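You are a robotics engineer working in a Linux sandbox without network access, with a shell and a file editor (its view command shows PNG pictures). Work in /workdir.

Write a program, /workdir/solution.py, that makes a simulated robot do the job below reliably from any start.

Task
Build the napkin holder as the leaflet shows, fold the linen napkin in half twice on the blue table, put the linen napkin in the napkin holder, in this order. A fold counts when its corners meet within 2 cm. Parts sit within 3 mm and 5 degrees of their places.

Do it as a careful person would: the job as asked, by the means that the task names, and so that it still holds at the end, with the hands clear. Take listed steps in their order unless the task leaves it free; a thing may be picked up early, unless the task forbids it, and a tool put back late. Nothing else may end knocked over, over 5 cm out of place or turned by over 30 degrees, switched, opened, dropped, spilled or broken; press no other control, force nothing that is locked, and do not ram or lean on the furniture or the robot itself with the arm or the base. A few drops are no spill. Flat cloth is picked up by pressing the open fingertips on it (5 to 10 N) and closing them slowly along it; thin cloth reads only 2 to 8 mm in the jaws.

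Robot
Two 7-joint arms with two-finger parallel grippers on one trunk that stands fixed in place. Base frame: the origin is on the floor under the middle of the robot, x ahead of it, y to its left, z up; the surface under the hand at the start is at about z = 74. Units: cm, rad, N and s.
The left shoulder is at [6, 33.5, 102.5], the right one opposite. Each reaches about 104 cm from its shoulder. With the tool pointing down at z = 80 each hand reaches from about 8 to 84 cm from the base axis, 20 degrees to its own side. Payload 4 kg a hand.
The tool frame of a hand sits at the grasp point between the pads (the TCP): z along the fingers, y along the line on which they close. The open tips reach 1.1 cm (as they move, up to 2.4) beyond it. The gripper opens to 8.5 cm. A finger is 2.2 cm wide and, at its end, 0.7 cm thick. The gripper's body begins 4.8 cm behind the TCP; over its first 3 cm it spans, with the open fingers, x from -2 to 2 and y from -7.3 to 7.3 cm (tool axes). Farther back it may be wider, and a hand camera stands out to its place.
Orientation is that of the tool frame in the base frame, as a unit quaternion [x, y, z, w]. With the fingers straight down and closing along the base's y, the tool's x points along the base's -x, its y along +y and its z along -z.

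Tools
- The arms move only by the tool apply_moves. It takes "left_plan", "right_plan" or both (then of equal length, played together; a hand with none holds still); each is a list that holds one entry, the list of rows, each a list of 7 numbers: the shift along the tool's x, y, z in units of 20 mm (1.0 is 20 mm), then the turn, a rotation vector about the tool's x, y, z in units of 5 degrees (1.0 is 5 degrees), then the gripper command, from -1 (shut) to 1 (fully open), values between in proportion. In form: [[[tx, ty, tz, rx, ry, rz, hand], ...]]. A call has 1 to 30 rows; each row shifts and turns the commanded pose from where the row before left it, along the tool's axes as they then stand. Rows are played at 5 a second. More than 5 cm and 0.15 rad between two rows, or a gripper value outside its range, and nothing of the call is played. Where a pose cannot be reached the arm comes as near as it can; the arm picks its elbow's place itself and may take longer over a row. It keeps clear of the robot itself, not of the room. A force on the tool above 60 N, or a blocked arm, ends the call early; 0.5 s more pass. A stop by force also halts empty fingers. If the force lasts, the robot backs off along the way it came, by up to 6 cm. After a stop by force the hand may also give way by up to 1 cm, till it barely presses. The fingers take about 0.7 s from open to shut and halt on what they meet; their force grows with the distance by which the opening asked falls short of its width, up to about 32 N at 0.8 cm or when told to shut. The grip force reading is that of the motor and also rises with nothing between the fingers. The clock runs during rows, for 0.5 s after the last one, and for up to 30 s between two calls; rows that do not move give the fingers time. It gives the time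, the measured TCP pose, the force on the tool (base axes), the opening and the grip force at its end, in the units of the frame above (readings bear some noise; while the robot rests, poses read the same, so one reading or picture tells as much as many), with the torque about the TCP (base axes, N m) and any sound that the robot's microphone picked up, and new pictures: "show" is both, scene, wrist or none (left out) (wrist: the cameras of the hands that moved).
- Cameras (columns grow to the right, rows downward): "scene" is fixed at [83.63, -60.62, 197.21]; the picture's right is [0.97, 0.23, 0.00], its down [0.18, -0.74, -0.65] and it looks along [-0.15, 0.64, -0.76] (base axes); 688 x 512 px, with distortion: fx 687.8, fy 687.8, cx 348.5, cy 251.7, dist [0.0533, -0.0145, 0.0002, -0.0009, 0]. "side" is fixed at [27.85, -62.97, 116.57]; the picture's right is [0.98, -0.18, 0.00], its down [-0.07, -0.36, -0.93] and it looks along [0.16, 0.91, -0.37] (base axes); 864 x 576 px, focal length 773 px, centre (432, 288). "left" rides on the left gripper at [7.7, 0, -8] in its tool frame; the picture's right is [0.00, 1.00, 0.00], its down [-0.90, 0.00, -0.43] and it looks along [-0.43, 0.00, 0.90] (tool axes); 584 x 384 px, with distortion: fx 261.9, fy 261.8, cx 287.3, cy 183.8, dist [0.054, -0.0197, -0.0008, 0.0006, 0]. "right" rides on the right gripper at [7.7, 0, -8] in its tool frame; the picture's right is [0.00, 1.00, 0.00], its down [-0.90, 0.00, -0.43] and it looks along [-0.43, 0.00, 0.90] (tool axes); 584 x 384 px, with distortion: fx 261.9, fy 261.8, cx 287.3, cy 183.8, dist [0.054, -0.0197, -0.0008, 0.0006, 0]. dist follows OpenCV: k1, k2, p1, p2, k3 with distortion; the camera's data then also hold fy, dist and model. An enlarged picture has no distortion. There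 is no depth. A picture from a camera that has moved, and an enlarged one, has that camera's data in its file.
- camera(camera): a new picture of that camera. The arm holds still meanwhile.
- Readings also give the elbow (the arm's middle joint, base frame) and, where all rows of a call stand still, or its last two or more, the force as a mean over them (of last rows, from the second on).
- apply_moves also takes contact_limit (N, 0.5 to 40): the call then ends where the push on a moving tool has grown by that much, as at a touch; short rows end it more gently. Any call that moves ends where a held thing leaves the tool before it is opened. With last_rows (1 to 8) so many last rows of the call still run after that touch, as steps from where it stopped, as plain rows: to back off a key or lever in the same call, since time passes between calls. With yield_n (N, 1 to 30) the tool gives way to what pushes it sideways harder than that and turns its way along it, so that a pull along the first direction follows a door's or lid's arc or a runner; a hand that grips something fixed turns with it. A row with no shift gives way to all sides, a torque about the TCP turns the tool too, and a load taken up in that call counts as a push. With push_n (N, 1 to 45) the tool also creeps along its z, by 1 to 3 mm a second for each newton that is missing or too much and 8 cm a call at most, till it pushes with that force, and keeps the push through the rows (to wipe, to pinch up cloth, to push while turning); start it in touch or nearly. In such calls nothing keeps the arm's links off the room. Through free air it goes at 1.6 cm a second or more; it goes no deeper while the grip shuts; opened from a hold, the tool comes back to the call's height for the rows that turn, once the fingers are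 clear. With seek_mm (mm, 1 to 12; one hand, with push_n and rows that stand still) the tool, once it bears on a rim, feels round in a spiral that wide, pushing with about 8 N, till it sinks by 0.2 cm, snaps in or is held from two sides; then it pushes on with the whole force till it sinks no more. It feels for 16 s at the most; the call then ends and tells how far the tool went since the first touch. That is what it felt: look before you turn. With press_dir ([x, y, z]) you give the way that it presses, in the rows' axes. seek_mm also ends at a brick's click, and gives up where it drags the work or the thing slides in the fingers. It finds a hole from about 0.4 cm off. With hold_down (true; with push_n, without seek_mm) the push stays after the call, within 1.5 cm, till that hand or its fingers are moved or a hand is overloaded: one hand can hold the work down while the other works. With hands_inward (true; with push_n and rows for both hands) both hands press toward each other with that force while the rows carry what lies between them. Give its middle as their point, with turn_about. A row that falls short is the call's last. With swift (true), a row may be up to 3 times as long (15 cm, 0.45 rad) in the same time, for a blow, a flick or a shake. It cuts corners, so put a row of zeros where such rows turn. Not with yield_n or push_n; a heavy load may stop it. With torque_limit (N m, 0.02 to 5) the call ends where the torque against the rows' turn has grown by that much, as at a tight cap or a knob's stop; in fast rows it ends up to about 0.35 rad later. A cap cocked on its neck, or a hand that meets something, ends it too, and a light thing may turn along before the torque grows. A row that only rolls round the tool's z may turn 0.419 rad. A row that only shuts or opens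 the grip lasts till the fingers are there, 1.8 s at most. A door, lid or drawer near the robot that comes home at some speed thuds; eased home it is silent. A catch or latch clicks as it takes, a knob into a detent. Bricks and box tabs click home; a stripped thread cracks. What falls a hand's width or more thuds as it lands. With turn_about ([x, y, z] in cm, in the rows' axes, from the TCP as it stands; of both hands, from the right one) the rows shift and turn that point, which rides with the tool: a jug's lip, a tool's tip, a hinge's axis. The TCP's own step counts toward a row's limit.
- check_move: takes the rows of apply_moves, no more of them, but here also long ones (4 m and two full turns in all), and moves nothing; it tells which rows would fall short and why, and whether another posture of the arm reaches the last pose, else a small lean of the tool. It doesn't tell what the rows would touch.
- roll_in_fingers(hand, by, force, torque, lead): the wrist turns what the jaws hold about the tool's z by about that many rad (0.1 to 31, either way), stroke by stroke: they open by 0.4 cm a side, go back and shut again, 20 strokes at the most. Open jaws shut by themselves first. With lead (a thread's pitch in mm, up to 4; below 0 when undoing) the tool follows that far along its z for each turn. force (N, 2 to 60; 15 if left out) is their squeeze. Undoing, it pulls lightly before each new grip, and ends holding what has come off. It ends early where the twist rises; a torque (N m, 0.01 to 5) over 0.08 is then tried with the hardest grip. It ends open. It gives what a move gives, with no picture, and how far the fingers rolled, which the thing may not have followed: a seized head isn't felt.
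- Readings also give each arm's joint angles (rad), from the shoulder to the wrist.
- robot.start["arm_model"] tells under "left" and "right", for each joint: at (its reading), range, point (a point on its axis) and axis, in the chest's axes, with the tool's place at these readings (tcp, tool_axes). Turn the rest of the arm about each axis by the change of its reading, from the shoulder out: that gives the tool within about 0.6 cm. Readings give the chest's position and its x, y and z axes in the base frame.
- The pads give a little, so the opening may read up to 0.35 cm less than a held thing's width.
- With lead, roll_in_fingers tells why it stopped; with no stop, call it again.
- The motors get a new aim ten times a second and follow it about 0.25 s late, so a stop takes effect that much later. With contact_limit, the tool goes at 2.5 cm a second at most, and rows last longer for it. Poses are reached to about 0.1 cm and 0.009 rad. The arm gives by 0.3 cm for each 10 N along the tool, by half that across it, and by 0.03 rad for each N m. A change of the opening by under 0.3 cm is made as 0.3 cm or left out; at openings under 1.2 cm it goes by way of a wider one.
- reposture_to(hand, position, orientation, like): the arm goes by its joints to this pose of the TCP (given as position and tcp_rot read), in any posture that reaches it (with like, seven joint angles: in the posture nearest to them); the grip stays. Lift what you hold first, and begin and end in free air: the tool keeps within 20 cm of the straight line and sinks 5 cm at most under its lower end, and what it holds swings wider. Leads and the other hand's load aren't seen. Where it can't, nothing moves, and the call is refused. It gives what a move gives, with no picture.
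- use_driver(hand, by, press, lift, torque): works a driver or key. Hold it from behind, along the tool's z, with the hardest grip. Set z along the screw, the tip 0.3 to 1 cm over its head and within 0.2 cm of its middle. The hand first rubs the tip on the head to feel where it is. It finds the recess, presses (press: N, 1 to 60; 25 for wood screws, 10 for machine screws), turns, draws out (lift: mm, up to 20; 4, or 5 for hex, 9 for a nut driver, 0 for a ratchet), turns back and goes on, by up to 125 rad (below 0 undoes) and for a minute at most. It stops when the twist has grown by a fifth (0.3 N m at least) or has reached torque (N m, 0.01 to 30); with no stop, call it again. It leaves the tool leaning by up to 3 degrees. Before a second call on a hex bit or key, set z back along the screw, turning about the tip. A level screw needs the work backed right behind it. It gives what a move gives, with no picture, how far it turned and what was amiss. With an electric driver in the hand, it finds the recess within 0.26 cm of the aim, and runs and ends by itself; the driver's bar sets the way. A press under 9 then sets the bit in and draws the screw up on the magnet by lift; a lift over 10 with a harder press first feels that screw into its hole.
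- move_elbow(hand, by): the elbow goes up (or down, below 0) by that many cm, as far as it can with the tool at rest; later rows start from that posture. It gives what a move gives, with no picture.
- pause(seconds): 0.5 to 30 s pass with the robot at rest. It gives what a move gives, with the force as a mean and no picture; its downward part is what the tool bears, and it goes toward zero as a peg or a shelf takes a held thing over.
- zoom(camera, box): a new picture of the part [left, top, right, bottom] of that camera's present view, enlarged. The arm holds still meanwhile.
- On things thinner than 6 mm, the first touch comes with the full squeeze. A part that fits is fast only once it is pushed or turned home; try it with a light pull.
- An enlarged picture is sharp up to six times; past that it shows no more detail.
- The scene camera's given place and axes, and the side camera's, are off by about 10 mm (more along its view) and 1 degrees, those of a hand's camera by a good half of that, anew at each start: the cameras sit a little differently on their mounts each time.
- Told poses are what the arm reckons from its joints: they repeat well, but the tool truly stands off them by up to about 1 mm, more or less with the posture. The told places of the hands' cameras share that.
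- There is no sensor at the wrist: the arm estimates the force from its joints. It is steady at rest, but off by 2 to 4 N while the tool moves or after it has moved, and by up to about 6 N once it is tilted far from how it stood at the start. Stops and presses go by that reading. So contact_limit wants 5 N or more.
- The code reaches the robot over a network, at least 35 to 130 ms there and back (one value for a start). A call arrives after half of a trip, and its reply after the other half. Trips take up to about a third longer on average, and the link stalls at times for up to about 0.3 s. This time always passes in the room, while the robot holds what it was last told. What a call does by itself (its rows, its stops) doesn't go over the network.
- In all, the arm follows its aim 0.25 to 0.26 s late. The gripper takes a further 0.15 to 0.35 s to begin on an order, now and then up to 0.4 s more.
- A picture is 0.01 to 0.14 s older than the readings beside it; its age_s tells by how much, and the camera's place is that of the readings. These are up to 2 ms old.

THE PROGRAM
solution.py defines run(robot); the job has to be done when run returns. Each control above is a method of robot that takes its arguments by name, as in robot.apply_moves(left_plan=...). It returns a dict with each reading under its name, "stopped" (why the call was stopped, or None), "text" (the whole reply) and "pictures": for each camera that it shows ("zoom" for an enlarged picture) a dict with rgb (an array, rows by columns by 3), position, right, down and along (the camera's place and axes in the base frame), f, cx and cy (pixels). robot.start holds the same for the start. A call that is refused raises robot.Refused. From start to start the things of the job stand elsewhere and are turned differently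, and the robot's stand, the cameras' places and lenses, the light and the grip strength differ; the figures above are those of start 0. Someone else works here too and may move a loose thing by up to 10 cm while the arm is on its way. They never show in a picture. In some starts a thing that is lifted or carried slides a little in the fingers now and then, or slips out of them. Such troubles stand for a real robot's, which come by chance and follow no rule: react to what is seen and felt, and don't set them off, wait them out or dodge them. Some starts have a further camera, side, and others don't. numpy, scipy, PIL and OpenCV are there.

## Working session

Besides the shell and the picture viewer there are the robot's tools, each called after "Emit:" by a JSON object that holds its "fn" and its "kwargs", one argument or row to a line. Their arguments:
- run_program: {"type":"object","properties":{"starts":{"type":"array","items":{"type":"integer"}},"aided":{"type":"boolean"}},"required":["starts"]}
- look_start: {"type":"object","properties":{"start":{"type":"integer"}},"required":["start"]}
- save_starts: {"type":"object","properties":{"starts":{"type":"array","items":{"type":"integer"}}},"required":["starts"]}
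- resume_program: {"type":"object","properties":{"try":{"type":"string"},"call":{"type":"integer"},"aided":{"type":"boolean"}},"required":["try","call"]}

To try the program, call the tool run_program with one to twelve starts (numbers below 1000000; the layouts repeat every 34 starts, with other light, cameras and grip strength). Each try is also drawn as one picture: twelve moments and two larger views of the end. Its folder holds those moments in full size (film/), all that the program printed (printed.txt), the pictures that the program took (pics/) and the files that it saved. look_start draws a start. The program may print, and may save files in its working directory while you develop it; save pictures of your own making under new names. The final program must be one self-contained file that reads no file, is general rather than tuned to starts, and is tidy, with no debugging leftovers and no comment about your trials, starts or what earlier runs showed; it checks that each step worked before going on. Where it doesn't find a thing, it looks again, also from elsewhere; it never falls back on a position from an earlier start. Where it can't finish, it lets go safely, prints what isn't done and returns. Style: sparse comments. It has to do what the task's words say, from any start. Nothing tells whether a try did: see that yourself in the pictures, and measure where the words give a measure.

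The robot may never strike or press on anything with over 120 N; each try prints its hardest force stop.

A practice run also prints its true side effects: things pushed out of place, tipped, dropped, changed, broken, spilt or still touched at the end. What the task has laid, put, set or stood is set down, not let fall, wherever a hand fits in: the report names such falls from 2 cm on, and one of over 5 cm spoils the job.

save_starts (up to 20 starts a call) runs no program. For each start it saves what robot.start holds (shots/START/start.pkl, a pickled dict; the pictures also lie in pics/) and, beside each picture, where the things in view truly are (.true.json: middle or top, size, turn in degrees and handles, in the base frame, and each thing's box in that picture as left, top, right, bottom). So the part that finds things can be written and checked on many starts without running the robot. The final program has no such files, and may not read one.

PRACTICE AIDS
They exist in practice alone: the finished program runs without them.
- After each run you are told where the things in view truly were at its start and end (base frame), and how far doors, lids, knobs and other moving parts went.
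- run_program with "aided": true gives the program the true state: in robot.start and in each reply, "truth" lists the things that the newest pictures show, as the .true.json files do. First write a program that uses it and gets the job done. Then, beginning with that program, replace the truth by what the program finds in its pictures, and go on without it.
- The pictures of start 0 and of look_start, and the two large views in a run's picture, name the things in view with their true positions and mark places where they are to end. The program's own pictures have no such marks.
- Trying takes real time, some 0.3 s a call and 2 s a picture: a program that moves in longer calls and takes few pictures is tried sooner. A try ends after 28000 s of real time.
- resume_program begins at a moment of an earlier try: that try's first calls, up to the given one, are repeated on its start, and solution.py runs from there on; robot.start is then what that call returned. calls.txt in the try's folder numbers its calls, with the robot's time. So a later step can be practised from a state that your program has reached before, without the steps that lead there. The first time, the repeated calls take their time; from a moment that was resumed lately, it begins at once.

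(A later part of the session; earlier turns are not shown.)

```bash
cd /workdir; ls; wc -l src/*.py exp.py; cat mk.sh; cat exp.py; cat src/dbg.py
```

```text
__pycache__
crop.py
drops.py
exp.py
exp_cycle.py
exp_tuft.py
explib.py
fold_old.py
last.py
lib.py
mk.sh
mont.py
pics
rooms.pkl
runs
seen.py
shots
solution.py
spairs.py
src
start0
sumry.py
t1.py
t2.py
t3.py
t4.py
t5.py
t6.py
t7.py
t8.py
t9.py
tl.py
v
  198 src/base.py
  308 src/build.py
  110 src/cloth.py
   85 src/dbg.py
  415 src/fold.py
  224 src/parts.py
  106 src/vision.py
   16 exp.py
 1462 total
cat src/base.py src/vision.py src/parts.py src/build.py src/dbg.py "$@" > solution.py; python3 -m py_compile solution.py
import os
def ticket(tag):
    for k in range(100):
        try: os.mkdir(f'/tmp/ticket_{tag}_{k}'); return k
        except OSError: pass
def run(robot):
    global LIMIT, SWEEPS
    rig=Rig(robot); v=ticket('045'); log('variant',v,time.ctime())
    SWEEPS=[(0.9,2.0),(0.45,2.0),(1.6,1.2)]; SWEEPS=SWEEPS[v%3:]+SWEEPS[:v%3]
    try:
        b=Builder(rig); b.build(); b.make_room()
        f=Folder(rig,b.room,b.base,b.seated()); log('lane',round(f.lane,1),round(f.near,1),round(f.far-f.near,1),time.ctime())
        LIMIT=rig.last['t']+290
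        f.work()
    except Exception: log(traceback.format_exc())
    log('DONE',time.ctime())

import pickle, traceback
ORDER = []
T0 = time.time()
NAP = False
LOG = open('log.txt', 'w')
VIEWS = []
np.set_printoptions(precision=2, suppress=True, linewidth=200)
def log(*a):
    print(*a, file=LOG, flush=True)
def truth(rig, name):
    return [t for t in rig.last.get('truth', []) if t['name'] == name and 'centre' in t]
def nap(rig):
    t = truth(rig, 'linen napkin')
    return t[0] if t else None
def st(rig, tag, arms='L'):
    o = f"[{rig.last['t']:.0f}s c{rig.calls} v{len(VIEWS)-1}] {tag}"
    for a in (rig.left, rig.right):
        if a.name[0].upper() in arms:
            o += f" {a.name[0].upper()} p={a.p} F={a.force} w={a.opening} gf={a.read('grip_force')}"
    n = nap(rig)
    if n and NAP: o += f" nap={n['own_corners']} open={n['lies_open']} top={n['top_z']}"
    log(o)
Rig.calls = 0
_call = Rig.call
def call(self, name, **kw):
    r = _call(self, name, **kw); self.calls += 1
    if 'short' in r['text'] or 'reach' in r['text']: log('   TEXT', ' | '.join(l for l in r['text'].split('\n') if 'short' in l or 'reach' in l)[:300], self.left.q, self.right.q, self.left.p, self.right.p, [x.name+':'+str(x.lineno) for x in traceback.extract_stack()[-6:-2]])
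    if r.get('stopped') and ('force on the tool changed' not in r['stopped'] or 'contact_limit' not in kw): log('   STOP', r['stopped'][:200])
    if 'seek_mm' in kw: log('   SEEK', r['text'][:260].replace('\n', ' '))
    return r
Rig.call = call
_look = Arm.look
def look(self):
    v = _look(self); pic = dict(self.rig.last['pictures'][self.name]); pic['rgb'] = None
    VIEWS.append(dict(arm=self.name, pic=pic, opening=self.opening, p=self.p, R=self.R, fix=self.fix, truth=self.rig.last.get('truth'), call=self.rig.calls))
    cv2.imwrite(f'v{len(VIEWS)-1:03d}.png', v.rgb[..., ::-1])
    pickle.dump(VIEWS, open('views.pkl', 'wb'))
    return v
Arm.look = look
def err(rig, box):
    name, per = {21.2: ('side slat', 180), 2.0: ('corner post', 90), 27.8: ('napkin holder', 90)}[box.size[0]]
    T = truth(rig, name)
    if not T: return f'at {box.centre}'
    t = min(T, key=lambda t: dist(t['centre'], box.centre))
    return f"err {box.centre - t['centre']} {wrap(math.degrees(box.yaw) - t['yaw'], per):.0f} tilt {t['tilt']}/{math.degrees(math.acos(min(1,abs(box.axes[2,2])))):.1f}"
def dbg(tag, self, *a):
    rig = self.rig
    if tag == 'go_on': return rig.last['t'] < LIMIT
    if tag == 'sweep':
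        SWEEPS.append(SWEEPS.pop(0)); st(rig, f'sweep {SWEEPS[-1]}', ''); return SWEEPS[-1]
    if tag == 'cal': st(rig, f'cal {a[0]:.2f} {a[1][:, :3].ravel()} {err(rig, self.base)}', '')
    elif tag == 'parts': st(rig, 'parts ' + ' '.join(f'{b.size[0]}{b.centre}' for b in self.loose), '')
    elif tag in ('base', 'part'): st(rig, f'{tag} {a[1]:.2f} {err(rig, a[0])}', '')
    elif tag == 'grasp':
        h = self.held_box(); VIEWS[-1]['held'] = (self.held.size, self.held.centre, self.held.axes)
        st(rig, f'{tag} {a[1]:.2f} {err(rig, a[0])} moved {a[0].centre - h.centre} {np.degrees(rotvec(h.axes.T @ a[0].axes))}', '')
    elif tag == 'hover': st(rig, f'hover {self.held_box().centre - a[0].centre} lean {np.linalg.norm(split(self.arm.R)[1]):.2f}')
    elif tag == 'seek': st(rig, f'seek {self.held_box().centre - a[0].centre}')
    elif tag == 'press': st(rig, f'press {a[1]:.2f}')
    elif tag == 'lifted': st(rig, tag)
    elif tag == 'seen':
        o = a[0]; M, n, l, w = o.frame(X); VIEWS[-1]['outline'] = o.points; pickle.dump(VIEWS, open('views.pkl', 'wb'))
        st(rig, f'seen area {o.area / SIDE ** 2:.3f} M {M} a {angle_of(n):.2f} size {l:.2f} {w:.2f} hidden {np.sum(~o.seen)} {K(rig)}', '')
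    elif tag == 'pinched': st(rig, 'pinched ' + ' '.join(f'{arm.name[0]} {tip_of(arm)} lean {np.linalg.norm(split(R)[1]):.2f} F {arm.force[2]} w {arm.opening}' for arm, (p, R) in a[0].items()), '')
    elif tag in ('hung', 'in', 'end', 'got', 'combed'):
        if rig.last.get('truth') is not None: rig.left.look(); rig.right.look() if tag not in ('hung', 'combed') else 0
        st(rig, f'{tag} w {rig.left.opening} {rig.right.opening} {K(rig)}' + (f' tip {tip_of(rig.right)}' if tag == 'got' else ''), '')
    elif tag == 'flat':
        n = nap(rig)
        if n:
            k = np.array(n['own_corners'])[:, :2]; ORDER[:] = [int(np.argmax(k @ w)) for w in ((-1, -1), (1, -1), (1, 1), (-1, 1))]
    elif tag == 'mishap': ORDER[:] = []; st(rig, f'mishap {a[0]} w {rig.left.opening} {rig.right.opening}', '')
    elif tag == 'lowest': st(rig, f'lowest {a[0]} {a[1]:.2f} {K(rig)}', '')
    else: st(rig, tag + ' ' + ' '.join(map(str, a)), '')
def K(rig):
    n = nap(rig)
    if not n: return ''
    k = np.array(n['own_corners']); d = sorted(dist(k[i], k[j]) for i in range(4) for j in range(i))
    if ORDER:
        k = k[ORDER]
        if d[-1] > 20: return f"F1 near {(k[0] - k[1]).round(1)} far {(k[3] - k[2]).round(1)} z {k[:, 2]}"
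        c = (k - k.mean(0)).round(1)
        return f"F2 max {d[-1]:.1f} x {c[:, 0]} y {c[:, 1]} z {k[:, 2]} top {n['top_z']}"
    return f"K {str(k.tolist()).replace(' ','')} pairs {d[0]:.1f} {d[1]:.1f} max {d[-1]:.1f} top {n['top_z']}"
```

```bash
cd /workdir; cat src/fold.py
```

```text
class Mishap(Exception):
    """A step with the napkin did not work; the work goes on from a fresh look."""


class Folder:
    """Spreads the napkin, folds it twice and lays it in the holder, with both hands."""

    def __init__(self, rig, room, base, parts):
        self.rig, self.left, self.right = rig, rig.left, rig.right
        self.hands = (rig.left, rig.right)
        self.room, self.base, self.solids = room, base, [base] + parts
        self.near, self.span, self.misses = room.near - 0.5, SIDE - 2.6, 0
        self.grid = grid = Grid((self.near - 2, -22), (self.near + 56, 104), 0.15)
        self.table = (room.grid.value(room.top, grid.xy) > 0.5) & ~grid.fill(base.footprint(), 0.5)
        self.lane = self.find_lane()
        self.outside = max(self.near - 7, 21)
        self.track = max(self.lane + 1, min(self.lane + 6, 30))
        self.where = np.array([self.near + 19, 76.0])
        self.parked = at(base.centre[:2] - (5, 5), 100), down(-2.2)

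    def clearance(self, pose, width=0.0, leaflet=True):
        points = hand_points(*pose, width, dense=True)
        return min([self.room.leaflet_gap(points).min()] * leaflet + [s.gap(points).min() for s in self.solids])

    def find_lane(self):
        """The least y of the napkin's right hem that the leaning right hand allows."""
        for y in np.arange(self.base.footprint()[:, 1].max() + 3, 44, 0.5):
            poses = [self.drawn(y + 1)[self.right], self.hold((self.near + 3, y + 2), 0, 1.6, 0.3)[self.right],
                     pinch_pose(self.right, np.array([self.near + 20, y + 1, TABLE]), -QUARTER, 3.8, 0.3)]
            if min(self.clearance(pose, 3.8, False) for pose in poses) > 0.9:
                break
        return float(y)

    def hold(self, start, angle, height, back=0.0, splay=(0.0, 0.3)):
        """Both hands on a line from the right fingertips at start; back swings the tips against the way of laying."""
        u = heading(angle)
        return {self.left: tip_pose(self.left, at(start + u * self.span, TABLE + height), angle - math.pi, perp(u) * back - u * splay[0]),
                self.right: tip_pose(self.right, at(start, TABLE + height), angle - math.pi, perp(u) * back + u * splay[1])}

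    def drawn(self, y):
        """Both hands far out and low over the table, at the end of a draw."""
        start = np.array([self.near + 33.3, y])
        return {**self.hold(start, QUARTER, 2.2, -0.2), self.right: tip_pose(self.right, at(start, TABLE + 2.2), self.right.bearing(start) - math.pi + 0.15)}

    def across(self, y, path, back=0.0):
        """Stations for both hands, side by side, from pairs of the distance from the near edge and the height."""
        return [self.hold(np.array([max(self.near + d, self.outside), y]), QUARTER, height, back) for d, height in path]

    def carry(self, stations, step=3.0):
        arms = list(stations[0])
        stopped = self.rig.move({arm: [s[arm] for s in stations] for arm in arms}, step)
        if stopped or min(arm.opening for arm in arms) < 0.05 or max(dist(arm.p, stations[-1][arm][0]) for arm in arms) > 3:
            raise Mishap("the napkin was not carried as planned")

    def take_up_line(self, slack=0.0):
        """Notes the distance between the pinches; gives the line that they lie on."""
        start, end = tip_of(self.right)[:2], tip_of(self.left)[:2]
        self.span = dist(start, end) - slack
        return start, angle_of(end - start)

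    def see(self, height=42, spread=8.0, park=True):
        """The outline of the napkin, looked for around where it should be."""
        left, right, grid = self.left, self.right, self.grid
        lowest, seen = np.ones(grid.xy.shape[:2], np.float32), np.zeros(grid.xy.shape[:2], bool)
        spots = [self.where + Y * s for s in sorted({-spread, spread}, key=lambda s: abs(self.where[1] + s - left.p[1]))]
        spares = [np.array([self.near + 20, y]) for y in (self.lane + 10, self.lane + 35, 88)]
        left.width = 8.5
        for k in range(7):
            goals = {left: [raised(left, 86), overhead(left, spots.pop(0), height)]}
            if park and k == 0:
                goals[right] = [raised(right, 88), self.parked]
            self.rig.move(goals)
            view = left.look()
            layer, ok = grid.seen(view, yellow(view), TABLE + 0.15)
            lowest, seen = np.where(ok, np.minimum(lowest, layer), lowest), seen | ok
            if spots:
                continue
            mask = largest(grid.grown(grid.grown((lowest > 0) & seen & self.table, -0.6), 0.6))
            mask = grid.grown(mask, 0.6) & (lowest > 0) & seen & self.table
            beyond = grid.grown(mask, 0.6) & self.table & ~seen
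            if mask.sum() * grid.cell ** 2 < 60:
                if not spares:
                    break
                spots = [spares.pop(0)]
            elif beyond.sum() > 20 and k < 5 and park:
                spots = [np.median(grid.xy[beyond], 0)]
            else:
                outline = Outline(grid, mask, seen & self.table)
                self.where = outline.centre
                dbg('seen', self, outline)
                return outline
        raise Trouble("the napkin was not found on the table")

    def gather(self, poses, width, end=0.0, drift=np.zeros(3)):
        """Presses the open fingertips on the cloth and closes them slowly; the hands drift meanwhile."""
        rig, n = self.rig, math.ceil((width - end) / 0.9)
        rig.move({a: [(p + UP * 0.6, R), (p + UP * 0.3, R)] for a, (p, R) in poses.items()}, step=0.7)
        rig.play({a: [(a.p, a.R, width)] * 5 for a in poses}, push_n=8)
        shares = np.clip(np.arange(n + 4) / n, 0, 1)
        widths = width + (end - width) * shares
        # The tips reach farther as they close, so the hand backs off in step.
        backs = [0.8 * (tip_reach(w) - tip_reach(width)) for w in widths]
        rig.play({a: [(a.p + drift * t - a.R[:, 2] * b, a.R, w) for t, b, w in zip(shares, backs, widths[1:])] for a in poses}, push_n=8)

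    def pinch(self, poses, width, first=None, drift=np.zeros(3)):
        """Picks the cloth up; with first, a stroke to that opening comes before, which makes the tuft taller."""
        rig = self.rig
        for arm in poses:
            arm.width = width
        rig.move({a: [raised(a, 86), within(a, at(p, 86.5), R), (p + UP * 2.5, R)] for a, (p, R) in poses.items()})
        if max(dist(a.p, p + UP * 2.5) for a, (p, R) in poses.items()) > 0.8:
            raise Mishap("the hands did not reach the napkin")
        if first:
            self.gather(poses, width, first)
            rig.move({a: [(a.p + UP, None)] for a in poses})
            rig.play({a: [(a.p, a.R, w) for w in np.linspace(first, width, 4)] for a in poses})
        self.gather(poses, width, 0, drift)
        dbg('pinched', self, poses)
        if min(a.opening for a in poses) < 0.05:
            raise Mishap("a pinch came up empty")

    def test_grip(self, arms):
        self.carry([{a: within(a, a.p + UP * 3, a.R) for a in arms}], 1.5)

    def let_go(self, arms, width=4.0):
        self.rig.play({a: [(a.p, a.R, w) for w in (width / 2, width, width, width)] for a in arms})
        self.rig.move({a: [(a.p - a.R[:, 2] * 6, None), within(a, a.p - a.R[:, 2] * 8 + UP * 8 - at(X, 0) * 6, a.R)] for a in arms}, step=3)

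    def lowest_corner(self, plumb):
        """The lowest point of the hanging napkin, from two places of the right hand's camera."""
        right, lines = self.right, []
        way = heading(right.bearing(plumb))
        right.width = 8.5
        for side in (5, -5):
            right.go(at(plumb - way * 15 + perp(way) * side, 96), down(angle_of(way) - math.pi, way * 1.15))
            self.rig.call("pause", seconds=1.0)
            view = right.look()
            cloth = np.argwhere(cv2.morphologyEx(((yellow(view) > 0) & (view.free > 0)).astype(np.uint8), cv2.MORPH_OPEN, np.ones((3, 3))))
            ground = view.ground(cloth[:, ::-1], TABLE)
            over_table = self.grid.value(self.grid.grown(self.table, -2.0) & (self.grid.xy[..., 0] < self.room.foot[0] - 3), ground) > 0.5
            mask = np.zeros(view.free.shape, bool)
            mask[tuple(cloth[over_table].T)] = True
            if mask.sum() < 300:
                return None
            rays = view.rays(np.argwhere(largest(mask))[:, ::-1])
            rays /= np.linalg.norm(rays, axis=1, keepdims=True)
            lines.append((view.pos, unit(rays[np.argsort(rays[:, 2] / (rays[:, :2] @ way))[:8]].mean(0))))
        across = [np.eye(3) - np.outer(d, d) for _, d in lines]
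        tip = np.linalg.solve(sum(across), sum(m @ p for m, (p, _) in zip(across, lines)))
        dbg('lowest', self, tip, np.linalg.norm(across[0] @ (tip - lines[0][0])))
        return tip if np.linalg.norm(across[0] @ (tip - lines[0][0])) < 1.2 and dist(tip[:2], plumb) < 13 else None

    def inset(self):
        """How far inside a hem to pinch: both fingertips on the cloth, and deeper after a miss."""
        return 2.2 + 0.6 * (self.misses % 3)

    def hang(self, outline, plumb):
        """Lifts the napkin by a hem near a corner."""
        left = self.left
        options = []
        for score, k in outline.corners() or [(0, int(np.argmax(outline.seen)))]:
            for sense in (1, -1):
                run = outline.straight(k, sense)[0]
                j = (k + sense * int(np.clip(run - 1.5, 6.5, 8.5) / Outline.STEP)) % len(outline.points)
                spot = at(outline.points[j] + outline.inward(j) * self.inset(), TABLE)
                for yaw in angle_of(outline.inward(j)) + np.array([QUARTER, -QUARTER]):
                    pose = pinch_pose(left, spot, yaw, 3.4)
                    if outline.seen[j] and self.clearance(pose, 3.4) > 0.8 and left.stretch(*pose) < 0:
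                        options.append((score + 0.3 * min(run, 11) + 0.5 * min(left.wrist_room(*pose), 2), yaw, pose))
        if not options:
            raise Trouble("the napkin lies out of reach")
        _, yaw, pose = sorted(options, key=lambda o: -o[0])[2 * self.misses % len(options)]
        self.pinch({left: pose}, 3.4)
        self.test_grip([left])
        self.carry([{left: tip_pose(left, at(tip_of(left), 88), yaw)}, {left: tip_pose(left, at((tip_of(left)[:2] + plumb) / 2, 112), -QUARTER)},
                    {left: tip_pose(left, at(plumb, 122), -QUARTER)}], 3.5)

    def catch_corner(self, plumb):
        """Takes the lowest corner of the hanging napkin with the right hand."""
        left, right = self.left, self.right
        for z in (133, 125, 117, 130, 121, 109):
            self.carry([{left: tip_pose(left, at(plumb, z), -QUARTER)}])
            tip = self.lowest_corner(plumb)
            if tip is None:
                continue
            if tip[2] < 86:
                self.carry([{left: tip_pose(left, tip_of(left) + UP * (86 - tip[2]), -QUARTER)}], 1.5)
                tip = at(tip, 86)
            way = heading(right.bearing(tip))
            R = down(angle_of(way) - math.pi, way * 1.35)
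            p = tip + UP * 2.0 - R[:, 2] * 0.4
            right.via([(p - R[:, 2] * 7, R), (p, R)], step=2)
            right.grip(0, rows=4)
            right.grip(0)
            dbg('got', self)
            if right.opening > 0.05:
                self.span = 0.97 * dist(tip_of(left), tip + UP * 2.0)
                return
            right.go(p - R[:, 2] * 8, width=8.5)
        raise Mishap("the napkin's lowest corner was not caught")

    def tauten(self, reach=SIDE - 2.5):
        """Moves the left hand outward until the hem between the hands pulls."""
        if self.span < reach - 1.5:
            pulled = self.left.go(self.left.p + at(Y, 0) * (reach - self.span), step=0.4, contact_limit=7)
            self.take_up_line(1.2 if pulled else 0)
            dbg('taut', self, bool(pulled), round(self.span, 1), self.left.force)

    def draw(self, y):
        """Draws the hanging napkin over the table's near edge, so that it lies out behind the hands."""
        self.carry(self.across(y, ((5, 39), (-7, 38), (-7, 19), (5, 11))), 3.4)
        self.carry(self.across(y, ((23, 9),)) + [self.drawn(y)], 2.4)
        self.where = np.array([self.near + 19, y + SIDE / 2 - 1])

    def corner_pinch(self, arm, corner, along, inward):
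        return pinch_pose(arm, at(corner + along * 1.3 + inward * self.inset(), TABLE), angle_of(inward) - QUARTER, 3.4)

    def shake_out(self, outline):
        """Gets two neighbouring corners of a crumpled napkin into the hands, and draws it out."""
        left, right = self.left, self.right
        plumb = np.array([self.near + 12, 53.0])
        self.hang(outline, plumb)
        self.catch_corner(plumb)
        self.draw(self.track + 2)
        self.let_go([left], 3.5)
        self.where = np.array([self.near + 12, self.track + 24])
        outline, held = self.see(40, 0, park=False), tip_of(right)[:2]
        corners = [k for _, k in outline.corners() if 17 < dist(outline.points[k], held) < 38 and outline.points[k, 0] < held[0] - 9]
        ends = self.near_ends(outline)
        if not corners or ends and dist(*outline.points[ends]) > 30 and outline.points[ends, 0].max() < held[0] - 9:
            return self.let_go([right])
        # The first corner along the outline has no cloth lying on its hem.
        first = np.argmin(np.linalg.norm(outline.points - held, axis=1))
        k = min(corners, key=lambda k: (first - k) % len(outline.points))
        along = outline.straight(k, 1)[1]
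        self.pinch({left: self.corner_pinch(left, outline.points[k], along, perp(along))}, 3.4)
        self.test_grip([left])
        start, angle = self.take_up_line()
        self.carry([{arm: within(arm, at(arm.p, 88), arm.R) for arm in self.hands},
                    self.hold(np.array([self.near + 19, self.track]), (angle + QUARTER) / 2, 26)] + self.across(self.track, ((10, 36),)))
        self.tauten()
        self.draw(self.track)
        self.let_go(self.hands)

    def near_ends(self, outline):
        """The two near corners of the outline, if both hands can take them."""
        ends = [outline.farthest(-X - 0.8 * Y), outline.farthest(-X + 0.8 * Y)]
        right, left = outline.points[ends]
        if 15 < dist(right, left) < 44 and left[1] - right[1] > 12:
            poses = self.end_pinches(outline, ends)
            dbg('ends', self, right, left, outline.seen[ends], [(round(self.clearance(pose, 3.4), 1), round(-pose[1][2, 2], 2)) for pose in poses.values()])
            if all(self.clearance(pose, 3.4) > 0.3 and arm.stretch(*pose) < 0 and -pose[1][2, 2] > 0.6 for arm, pose in poses.items()):
                return ends
        return None

    def end_pinches(self, outline, ends):
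        u, poses = unit(np.diff(outline.points[ends], axis=0)[0]), {}
        for arm, k in zip((self.right, self.left), ends):
            inward = unit(unit(outline.along(k, 3) - outline.points[k]) + unit(outline.along(k, -3) - outline.points[k]) + outline.inward(k))
            spot = outline.points[k] + inward * 1.8 - perp(u) * (self.inset() - 1.2)
            poses[arm] = pinch_pose(arm, at(spot, TABLE), QUARTER + np.clip(angle_of(u) - QUARTER, -0.5, 0.5) - math.pi, 3.4)
        return poses

    def draw_again(self, outline, ends):
        self.pinch(self.end_pinches(outline, ends), 3.4)
        self.test_grip(self.hands)
        start, angle = self.take_up_line()
        self.carry([self.hold(start + X * 2, angle, 12)] + self.across(self.track, ((10, 34),)))
        self.tauten()
        self.draw(self.track)
        self.let_go(self.hands)

    def middles(self, outline, ends):
        """The middles of the side hems, if all lies flat but for the far hem, which a draw leaves turned over."""
        hems = [outline.along(k, sense * np.arange(0, 22, Outline.STEP)) for k, sense in zip(ends, (1, -1))]
        right, left = [hem[np.argmin(np.abs(np.linalg.norm(hem - hem[0], axis=1) - SIDE / 2 + 0.1))] for hem in hems]
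        straight = min(outline.straight(k, sense, 0.7)[0] for k, sense in zip(ends, (1, -1)))
        skew = dist(hems[0][0], left) - dist(hems[1][0], right)
        widths = np.array([dist(right, left), dist(*outline.points[ends])])
        dbg('middles', self, round(straight, 1), round(skew, 2), widths, round(outline.area / SIDE ** 2, 3), right, left)
        if straight > 25 and abs(skew) < 1.6 and np.abs(widths - SIDE + 0.2).max() < 0.8 and abs(angle_of(left - right) - QUARTER) < 0.25:
            return right, left
        return None

    def release(self, ahead, steps):
        """Opens the fingers while they move on, so that the tuft falls forward."""
        self.rig.play({a: [(*within(a, a.p + at(ahead * d, 0), a.R), w) for d, w in steps] for a in self.hands})
        self.rig.move({a: [within(a, a.p + at(ahead * 0.8, z), a.R) for z in (3, 12)] for a in self.hands}, step=2)

    def fold_once(self, right, left):
        u = unit(left - right)
        yaw = angle_of(u) - math.pi
        self.pinch({self.right: pinch_pose(self.right, at(right + u * 1.0, TABLE), yaw, 3.8, 0.15),
                    self.left: pinch_pose(self.left, at(left - u * 1.1, TABLE), yaw, 3.8)}, 3.8)
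        self.test_grip(self.hands)
        start, angle = self.take_up_line(-0.1)
        depth = min(self.room.leaflet_gap(at((self.near, self.lane + dy), TABLE)) for dy in (0, 18)) / 0.81
        end = np.array([self.near + 2 + np.clip((depth - SIDE) / 2, 1, 2.5), self.lane + 2])
        run, splay = min(27, math.sqrt(100 ** 2 - (end[0] - 6) ** 2) - 33.5 - end[1]), (-0.2, 0.3)
        self.carry([self.hold(start, angle, 8), self.hold(start, angle, 20)])
        # The table's edge combs the far hem open.
        self.carry(self.across(self.track, ((-7, 20), (-7, 10), (2, 8), (18, 8)), 0.3))
        dbg('combed', self)
        self.carry(self.across(self.track, ((19, 22),)) + [self.hold(end + [5, 10], 0.8, 23, 0.1), self.hold(end + Y * run, 0, 22, 0.3, splay)], 2.8)
        dbg('hung', self)
        # A shallow touchdown keeps the hems from turning under.
        self.carry([self.hold(end + Y * d, 0, h, 0.3, splay) for d, h in ((run, 21), (run - 0.5, 17.4), (13, 13.6), (7, 7), (0, 1.6))], 2)
        self.release(-Y, ((0, 0.5), (0, 1.0), (0.2, 1.4), (0.5, 1.8), (0.8, 2), (1, 2)))
        self.where = end + (self.span / 2, 7)

    def fold_twice(self, outline):
        middle, axis, _, _ = outline.frame(X)
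        u, yaw, left, poses = perp(axis), angle_of(axis) - QUARTER, self.left, {}
        for arm, side, least in ((self.right, -1, 0.3), (left, 1, 0.0)):
            spot = outline.hem(middle, u * side) - u * side * 1.5
            ends = [outline.hem(spot - u * side, axis * end, 1.0) for end in (1, -1)]
            poses[arm] = pinch_pose(arm, at(spot + axis * (axis @ (np.mean(ends, 0) - spot)), TABLE), yaw, 8.5, least)
        self.pinch(poses, 8.5, first=5)
        # A loop of cloth may stand crosswise between the pads, which then do not hold the lower layer.
        p, R = left.p, left.R
        for roll in (0.5, -0.5, 0.7, -0.7):
            if left.opening < 0.85:
                break
            left.go(p + UP * 0.2, R, width=1.8)
            left.go(p + UP * 0.05, turn(UP, roll) @ R)
            left.grip(0)
            left.go(p, R)
            dbg('unjam', self, roll, left.opening)
        start, angle = self.take_up_line(-0.1)
        self.carry([self.hold(start, angle, 8), self.hold(start, angle, 19)])
        dbg('hung', self)
        y = self.lane + 3
        self.carry(self.across(y, ((-7, 19), (-7, 10), (2, 8), (10, 5), (18.5, 1.4)), 0.3))
        self.release(X, ((0, 0.6), (0.2, 1.5), (0.8, 2.5), (1.5, 3.5), (2.2, 4), (3, 4), (4, 4)))
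        self.where = np.array([self.near + 14, y + self.span / 2])

    def lay_in(self, outline):
        """Takes the folded napkin by its last fold and trails it over the holder's side onto the base."""
        middle, axis, _, width = outline.frame(X)
        u, yaw, poses = perp(axis), angle_of(axis) - QUARTER, {}
        for arm, side, least in ((self.right, -1, 0.3), (self.left, 1, 0.0)):
            spot = outline.hem(middle + u * side * (width / 2 - 1.9), axis, 0.8) - axis * 2.5
            poses[arm] = pinch_pose(arm, at(spot, TABLE), yaw, 6.4, least)
        self.pinch(poses, 6.4, drift=at(-3.2 * axis, 0))
        start, angle = self.take_up_line()
        self.carry([self.hold(start - axis, angle, 8), self.hold(start - axis * 5, angle, 20)])
        dbg('hung', self)
        angle = QUARTER + wrap(self.base.yaw, QUARTER)
        u = heading(angle)
        ahead, start = -perp(u), self.base.centre[:2] - u * self.span / 2
        self.carry([self.hold(start + ahead * d, angle, h, b) for d, h, b in ((-23, 20, 0), (-23, 13, 0), (-11, 10, 0.1), (-3, 7, 0.2), (4, 3.4, 0.3))])
        self.release(ahead, ((0, 0.6), (0.2, 1.5), (0.8, 2.5), (1.5, 3.5), (2.2, 4), (3, 4)))
        dbg('end', self)

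    def put_down(self):
        """Lays whatever the hands hold on the table, and lets go."""
        rig, arms = self.rig, [a for a in self.hands if 0.05 < a.opening < 1.4]
        if any(tip_of(a)[2] > TABLE + 5 or tip_of(a)[0] < self.near for a in arms):
            if len(arms) == 1:
                idle = self.right if arms == [self.left] else self.left
                idle.go(*within(idle, idle.p - idle.R[:, 2] * 3 + UP * 4, idle.R), width=4)
                idle.via([raised(idle, 90), self.parked if idle is self.right else tip_pose(idle, (self.near + 14, 82, 100), -QUARTER)])
            self.span = min(dist(tip_of(self.left), tip_of(self.right)), 44)
            rig.move({a: [within(a, a.p + at(X, 1) * max(self.near + 8 - a.p[0], 0), a.R)] for a in arms}, 3)
            for d, height in ((12, 48 if len(arms) == 1 else 38), (15, 22), (22, 3)):
                start = at((self.near + d, self.track + (8 if arms == [self.right] else 22)), TABLE + height)
                poses = self.across(self.track, ((d, height),))[0] if len(arms) == 2 else {arms[0]: tip_pose(arms[0], start, -2.0)}
                rig.move({a: [poses[a]] for a in arms}, 3)
            self.where = np.array([self.near + 16, self.track + 16])
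        elif arms:
            rig.move({a: [(a.p + UP * min(0, TABLE + 1.8 - tip_of(a)[2]), None)] for a in arms}, 1.5)
        self.let_go([a for a in self.hands if a in arms or tip_of(a)[2] < TABLE + 12] or [self.left])

    def fold_and_stow(self, middles):
        dbg('flat', self)
        self.fold_once(*middles)
        outline = self.see(40, 0)
        _, _, length, width = outline.frame(X)
        if abs(length - SIDE - 0.6) > 1.5 or abs(width - SIDE / 2 - 0.3) > 1.5:
            raise Mishap("the first fold is not even")
        self.fold_twice(outline)
        outline = self.see(36, 0)
        _, _, length, width = outline.frame(X)
        if max(length, width) > SIDE / 2 + 2.5:
            raise Mishap("the second fold is not even")
        self.lay_in(outline)

    def work(self):
        areas = []
        while dbg('go_on', self):
            try:
                outline = self.see()
                area = outline.area / SIDE ** 2
                ends = self.near_ends(outline) if area > 0.42 else None
                middles = ends and area > 0.87 and self.middles(outline, ends)
                if middles:
                    areas = []
                    return self.fold_and_stow(middles)
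                stuck = areas and area < areas[-1] + 0.03 and (area < 0.87 or len(areas) > 3)
                dbg('round', self, int(bool(ends and not stuck)))
                if ends and not stuck:
                    self.draw_again(outline, ends)
                    areas.append(area)
                else:
                    self.shake_out(outline)
                    areas = []
                self.misses = 0
            except Mishap as mishap:
                print("Starting over:", mishap)
                dbg('mishap', self, mishap)
                self.misses += 1
                self.put_down()
        raise Trouble("the napkin could not be folded")
```

```bash
cd /workdir; cat src/cloth.py
```

```text
SIDE = 35.5
QUARTER = math.pi / 2
X, Y = np.eye(2)


def tip_of(arm):
    return arm.p + arm.R[:, 2] * tip_reach(arm.opening)


def tip_pose(arm, tip, yaw, lean=(0.0, 0.0), way=None):
    """The pose with the shut fingertips at tip, leaning as given and then this way as far as the reach requires."""
    tip = np.asarray(tip, float)
    way = heading(arm.bearing(tip)) if way is None else way
    for a in np.arange(0, 1.3, 0.02):
        R = down(yaw, np.asarray(lean) + way * a)
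        p = tip - R[:, 2] * tip_reach(0)
        if arm.stretch(p, R) < -1 and arm.bend(p, R) < 1.9:
            break
    return p, R


def within(arm, p, R):
    """The pose, drawn back towards the shoulder as far as the reach requires."""
    return p - at(heading(arm.bearing(p - 31 * R[:, 2])), 0) * 1.1 * max(arm.stretch(p, R) + 0.7, 0), R


def raised(arm, z):
    return within(arm, at(arm.p, max(arm.p[2], z)), arm.R)


def pinch_pose(arm, spot, yaw, width, least=0.0):
    """Open fingertips on the spot; the hand leans about the line on which they close, so that both touch."""
    outward = heading(yaw) @ heading(arm.bearing(spot))
    way = heading(yaw) * np.sign(outward) if abs(outward) > 0.4 or least else heading(arm.bearing(spot))
    R = tip_pose(arm, spot, yaw, way * least, way)[1]
    low_edge = at(R[:2, 0] * np.clip(-R[2, 0] * 8, -1, 1), -1.1 * abs(R[2, 0]) - (width / 2 + 0.5) * abs(R[2, 1]))
    return spot - low_edge - R[:, 2] * tip_reach(width), R


def overhead(arm, centre, height, yaw=-QUARTER):
    """The pose from which the hand's camera has this point of the table in the middle of its free field."""
    for a in np.arange(0, 0.8, 0.02):
        R = down(yaw, heading(arm.bearing(centre)) * a)
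        ray = R @ [-0.25, 0, 0.99]
        p = at(centre, TABLE) + ray * height / ray[2] - R @ [7.7, 0, -8]
        if arm.stretch(p, R) < -1:
            break
    return p, R


def yellow(view):
    return np.clip((view.warm - np.interp(view.light, (480, 700), (0.14, 0.03))) / 0.05, -1, 1).astype(np.float32)


class Outline:
    """The napkin's outline on a level plane, anticlockwise in steps of STEP."""
    STEP = 0.2

    def __init__(self, grid, mask, known):
        contours, _ = cv2.findContours(mask.astype(np.uint8), cv2.RETR_EXTERNAL, cv2.CHAIN_APPROX_NONE)
        line = max(contours, key=cv2.contourArea)[:, 0, ::-1] * grid.cell + grid.lo
        line = ndimage.gaussian_filter1d(line, 1.0, axis=0, mode="wrap")
        area = cv2.contourArea(line.astype(np.float32), True)
        line = np.vstack([line, line[:1]])[::1 if area > 0 else -1]
        run = np.r_[0, np.cumsum(np.linalg.norm(np.diff(line, axis=0), axis=1))]
        self.points = np.stack([np.interp(np.arange(0, run[-1], self.STEP), run, c) for c in line.T], 1)
        self.area, self.centre = abs(area), grid.xy[mask].mean(0)
        self.seen = grid.value(grid.grown(~known, 0.45), self.points, 1) < 0.5

    def along(self, k, by):
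        return self.points[(k + np.round(np.asarray(by) / self.STEP).astype(int)) % len(self.points)]

    def inward(self, k):
        return perp(unit(self.along(k, 1.2) - self.along(k, -1.2)))

    def straight(self, k, sense, slack=0.35):
        """How far the outline runs straight from point k, and in which direction."""
        for length in np.arange(2.0, 40, 0.4):
            line = self.along(k, sense * np.arange(0.8, length + 0.5, self.STEP))
            way = unit(line[-1] - line[0])
            if np.abs((line - line[0]) @ perp(way)).max() > slack or not self.seen[(k + sense * int(length / self.STEP)) % len(self.seen)]:
                break
        return length, unit(self.along(k, sense * min(length, 8)) - self.along(k, sense * 0.8))

    def corners(self):
        """Convex corners as (score, index); a square one that stands out between straight hems scores most."""
        ahead, behind = (np.roll(self.points, -s * 12, 0) - self.points for s in (1, -1))
        bend = wrap(np.arctan2(*ahead.T[::-1]) - np.arctan2(*-behind.T[::-1]))
        found = []
        for k in np.flatnonzero((bend == ndimage.maximum_filter1d(bend, 21, mode="wrap")) & (bend > 0.7) & self.seen):
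            (a, one), (b, other) = self.straight(k, 1), self.straight(k, -1)
            found.append((min(a, b, 7) + 0.3 * min(max(a, b), 12) - 6 * abs(one @ other) + 0.4 * dist(self.points[k], self.centre), k))
        return sorted(found, reverse=True)

    def farthest(self, way):
        return int(np.argmax(self.points @ way))

    def hem(self, through, way, half=2.0):
        """Where the outline crosses the line through a point, going this way."""
        d = self.points - through
        along = (d @ way)[(np.abs(d @ perp(way)) < half) & (d @ way > 0)]
        return through + way * np.median(along[along > along.max() - 2.5])

    def frame(self, way):
        """The middle, the axis nearest to this way and the two extents of the enclosing rectangle."""
        centre, _, degrees = cv2.minAreaRect(self.points.astype(np.float32))
        axis = spun(way, wrap(math.radians(degrees) - angle_of(way), QUARTER))
        return np.array(centre), axis, np.ptp(self.points @ axis), np.ptp(self.points @ perp(axis))
```

```bash
cd /workdir; cat src/base.py
```

```text
import math
import time

import cv2
import numpy as np
from scipy import ndimage, optimize
from scipy.spatial.transform import Rotation as Rot

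UP = np.array([0.0, 0.0, 1.0])


class Trouble(Exception):
    pass


def unit(v):
    v = np.asarray(v, float)
    return v / (np.linalg.norm(v) + 1e-12)


def dist(a, b):
    return float(np.linalg.norm(np.asarray(a, float) - np.asarray(b, float)))


def wrap(a, period=2 * math.pi):
    return (a + period / 2) % period - period / 2


def heading(a):
    return np.array([math.cos(a), math.sin(a)])


def angle_of(v):
    return math.atan2(v[1], v[0])


def perp(v):
    return np.array([-v[1], v[0]])


def spun(v, a):
    return np.asarray(v) * math.cos(a) + perp(v) * math.sin(a)


def at(xy, z):
    return np.array([xy[0], xy[1], z], float)


def turn(axis, a):
    return Rot.from_rotvec(unit(axis) * a).as_matrix()


def rotvec(R):
    return Rot.from_matrix(R).as_rotvec()


def down(yaw, tilt=(0.0, 0.0)):
    """Fingers down with the camera looking along yaw; tilt (rad, level vector) swings the tips that way."""
    return Rot.from_rotvec([tilt[1], -tilt[0], 0]).as_matrix() @ turn(UP, yaw) @ np.diag([-1.0, 1.0, -1.0])


def split(R):
    """The yaw and tilt of tool axes."""
    tilt = unit(R[:2, 2]) * math.acos(np.clip(-R[2, 2], -1, 1))
    return angle_of(-(down(0, tilt) @ np.diag([-1.0, 1.0, -1.0])).T @ R[:, 0]), tilt


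def tip_reach(width):
    """How far the fingertips stand beyond the TCP at this opening."""
    return math.sqrt(5.715 ** 2 - (width / 2 - 0.49) ** 2) - 3.25


class Leg:
    def __init__(self, p, shift, yaw, change, tilt, bend, level):
        self.p, self.shift, self.yaw, self.change, self.tilt, self.bend, self.level = p, shift, yaw, change, tilt, bend, level
        self.length, self.angle = np.linalg.norm(shift), abs(change) + np.linalg.norm(bend)

    def pose(self, t):
        lean = self.tilt + self.bend * t
        if self.level:
            lean = (1 - t) * spun(self.tilt, self.change * t) + t * spun(self.tilt + self.bend, self.change * (t - 1))
        return self.p + self.shift * t, down(self.yaw + self.change * t, lean)


class Arm:
    def __init__(self, rig, name):
        self.rig, self.name = rig, name
        self.width = 8.5
        self.shoulder = np.array([6.0, 33.5 if name == "left" else -33.5, 102.5])
        self.roll_sign = -1 if name == "left" else 1
        self.fix = np.zeros(6)

    def read(self, key):
        return self.rig.last[f"{self.name}_{key}"]

    p = property(lambda self: np.array(self.read("position"), float))
    R = property(lambda self: Rot.from_quat(self.read("tcp_rot")).as_matrix())
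    q = property(lambda self: np.array(self.read("joint angles"), float))
    force = property(lambda self: np.array(self.read("ft_force"), float))
    opening = property(lambda self: float(self.read("gripper_width")))

    def rows(self, poses):
        p, R, out = self.p, self.R, []
        for pn, Rn, w in poses:
            out.append([*map(float, R.T @ (pn - p) / 2), *map(float, rotvec(R.T @ Rn) / math.radians(5)),
                        float(np.clip(w / 4.25 - 1, -1, 1))])
            p, R = pn, Rn
        return out

    def bearing(self, p):
        return angle_of(np.asarray(p)[:2] - self.shoulder[:2])

    def wrist_room(self, p, R):
        """How far the wrist's roll stays from its stop, which lies where the camera faces the shoulder."""
        return abs(wrap(split(R)[0] - self.bearing(p)))

    def stretch(self, p, R):
        """How far the wrist would stand beyond its reach."""
        return dist(p - 31 * R[:, 2], self.shoulder) - 71

    def bend(self, p, R):
        """How far the wrist would be bent, with the elbow up."""
        d = p - 31 * R[:, 2] - self.shoulder
        length = np.linalg.norm(d)
        rise = math.asin(d[2] / length) - math.acos(np.clip((length ** 2 - 782) / (62.9 * length), -1, 1))
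        return math.acos(at(unit(d[:2]) * math.cos(rise), math.sin(rise)) @ R[:, 2])

    def look(self):
        return View(self.rig.call("camera", camera=self.name)["pictures"][self.name], self.fix, self.opening)

    def unwound(self, p, R):
        return self.bearing(p) + (split(R)[0] - self.bearing(p)) % (2 * math.pi) - 2 * math.pi

    def legs(self, goals, level=False):
        """Straight legs through the goals, rolling the way the wrist can; level keeps a held thing level."""
        p, R, out = self.p, self.R, []
        yaw, tilt = split(R)
        mid = self.bearing(p) - math.pi + self.q[6] * self.roll_sign
        yaw = mid + wrap(yaw - mid)
        for pn, Rn in goals:
            pn, Rn = (p if pn is None else np.asarray(pn, float)), (R if Rn is None else Rn)
            change, bend = self.unwound(pn, Rn) - yaw, split(Rn)[1] - tilt
            if abs(wrap(change)) < 0.05 and dist(p, pn) < 12:
                change = wrap(change)
            out.append(Leg(p, pn - p, yaw, change, tilt, bend, level))
            p, R, yaw, tilt = pn, Rn, yaw + change, tilt + bend
        return out

    def go(self, p=None, R=None, width=None, step=4.5, spin=0.14, **kw):
        if width is not None:
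            self.width = width
        return self.via([(p, R)], step, spin, **kw)

    def via(self, goals, step=4.5, spin=0.14, level=False, **kw):
        return self.rig.move({self: goals}, step, spin, level, **kw)

    def push(self, force, rows=4, **kw):
        return self.rig.play({self: [(self.p, self.R, self.width)] * rows}, push_n=force, press_dir=[*map(float, -self.R[2])], **kw)

    def grip(self, width, rows=1, **kw):
        widths = np.linspace(self.width, width, rows + 1)[1:]
        return self.rig.play({self: [(self.p, self.R, w) for w in widths]}, **kw)


class Rig:
    def __init__(self, robot):
        self.robot = robot
        self.last = dict(robot.start)
        self.left, self.right = Arm(self, "left"), Arm(self, "right")

    def call(self, name, **kw):
        reply = getattr(self.robot, name)(**kw)
        self.last.update(reply)
        return reply

    def move(self, goals, step=4.5, spin=0.14, level=False, **kw):
        """Moves one or both hands through their goals, in step with each other."""
        paths = {arm: [] for arm in goals}
        for k, legs in enumerate(zip(*(arm.legs(g, level) for arm, g in goals.items()))):
            if k == 0 or any(leg.length > 0.2 or leg.angle > 0.002 for leg in legs):
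                n = max(1, math.ceil(max(max(leg.length / step, leg.angle / spin) for leg in legs)))
                for arm, leg in zip(goals, legs):
                    paths[arm] += [(*leg.pose(t), arm.width) for t in np.arange(1, n + 1) / n]
        return self.play(paths, **kw)

    def play(self, paths, **kw):
        """Plays pose lists for one or both arms; gives the reason for a stop, if any."""
        n = max(map(len, paths.values()))
        paths = {a: ps + [ps[-1]] * (n - len(ps)) for a, ps in paths.items()}
        size = math.ceil(n / math.ceil(n / 30))
        for k in range(0, n, size):
            plans = {f"{a.name}_plan": [a.rows(ps[k:k + size])] for a, ps in paths.items()}
            reply = self.call("apply_moves", **plans, **kw)
            for a, ps in paths.items():
                a.width = ps[k:k + size][-1][2]
            if reply["stopped"]:
                return reply["stopped"]
        return None
```

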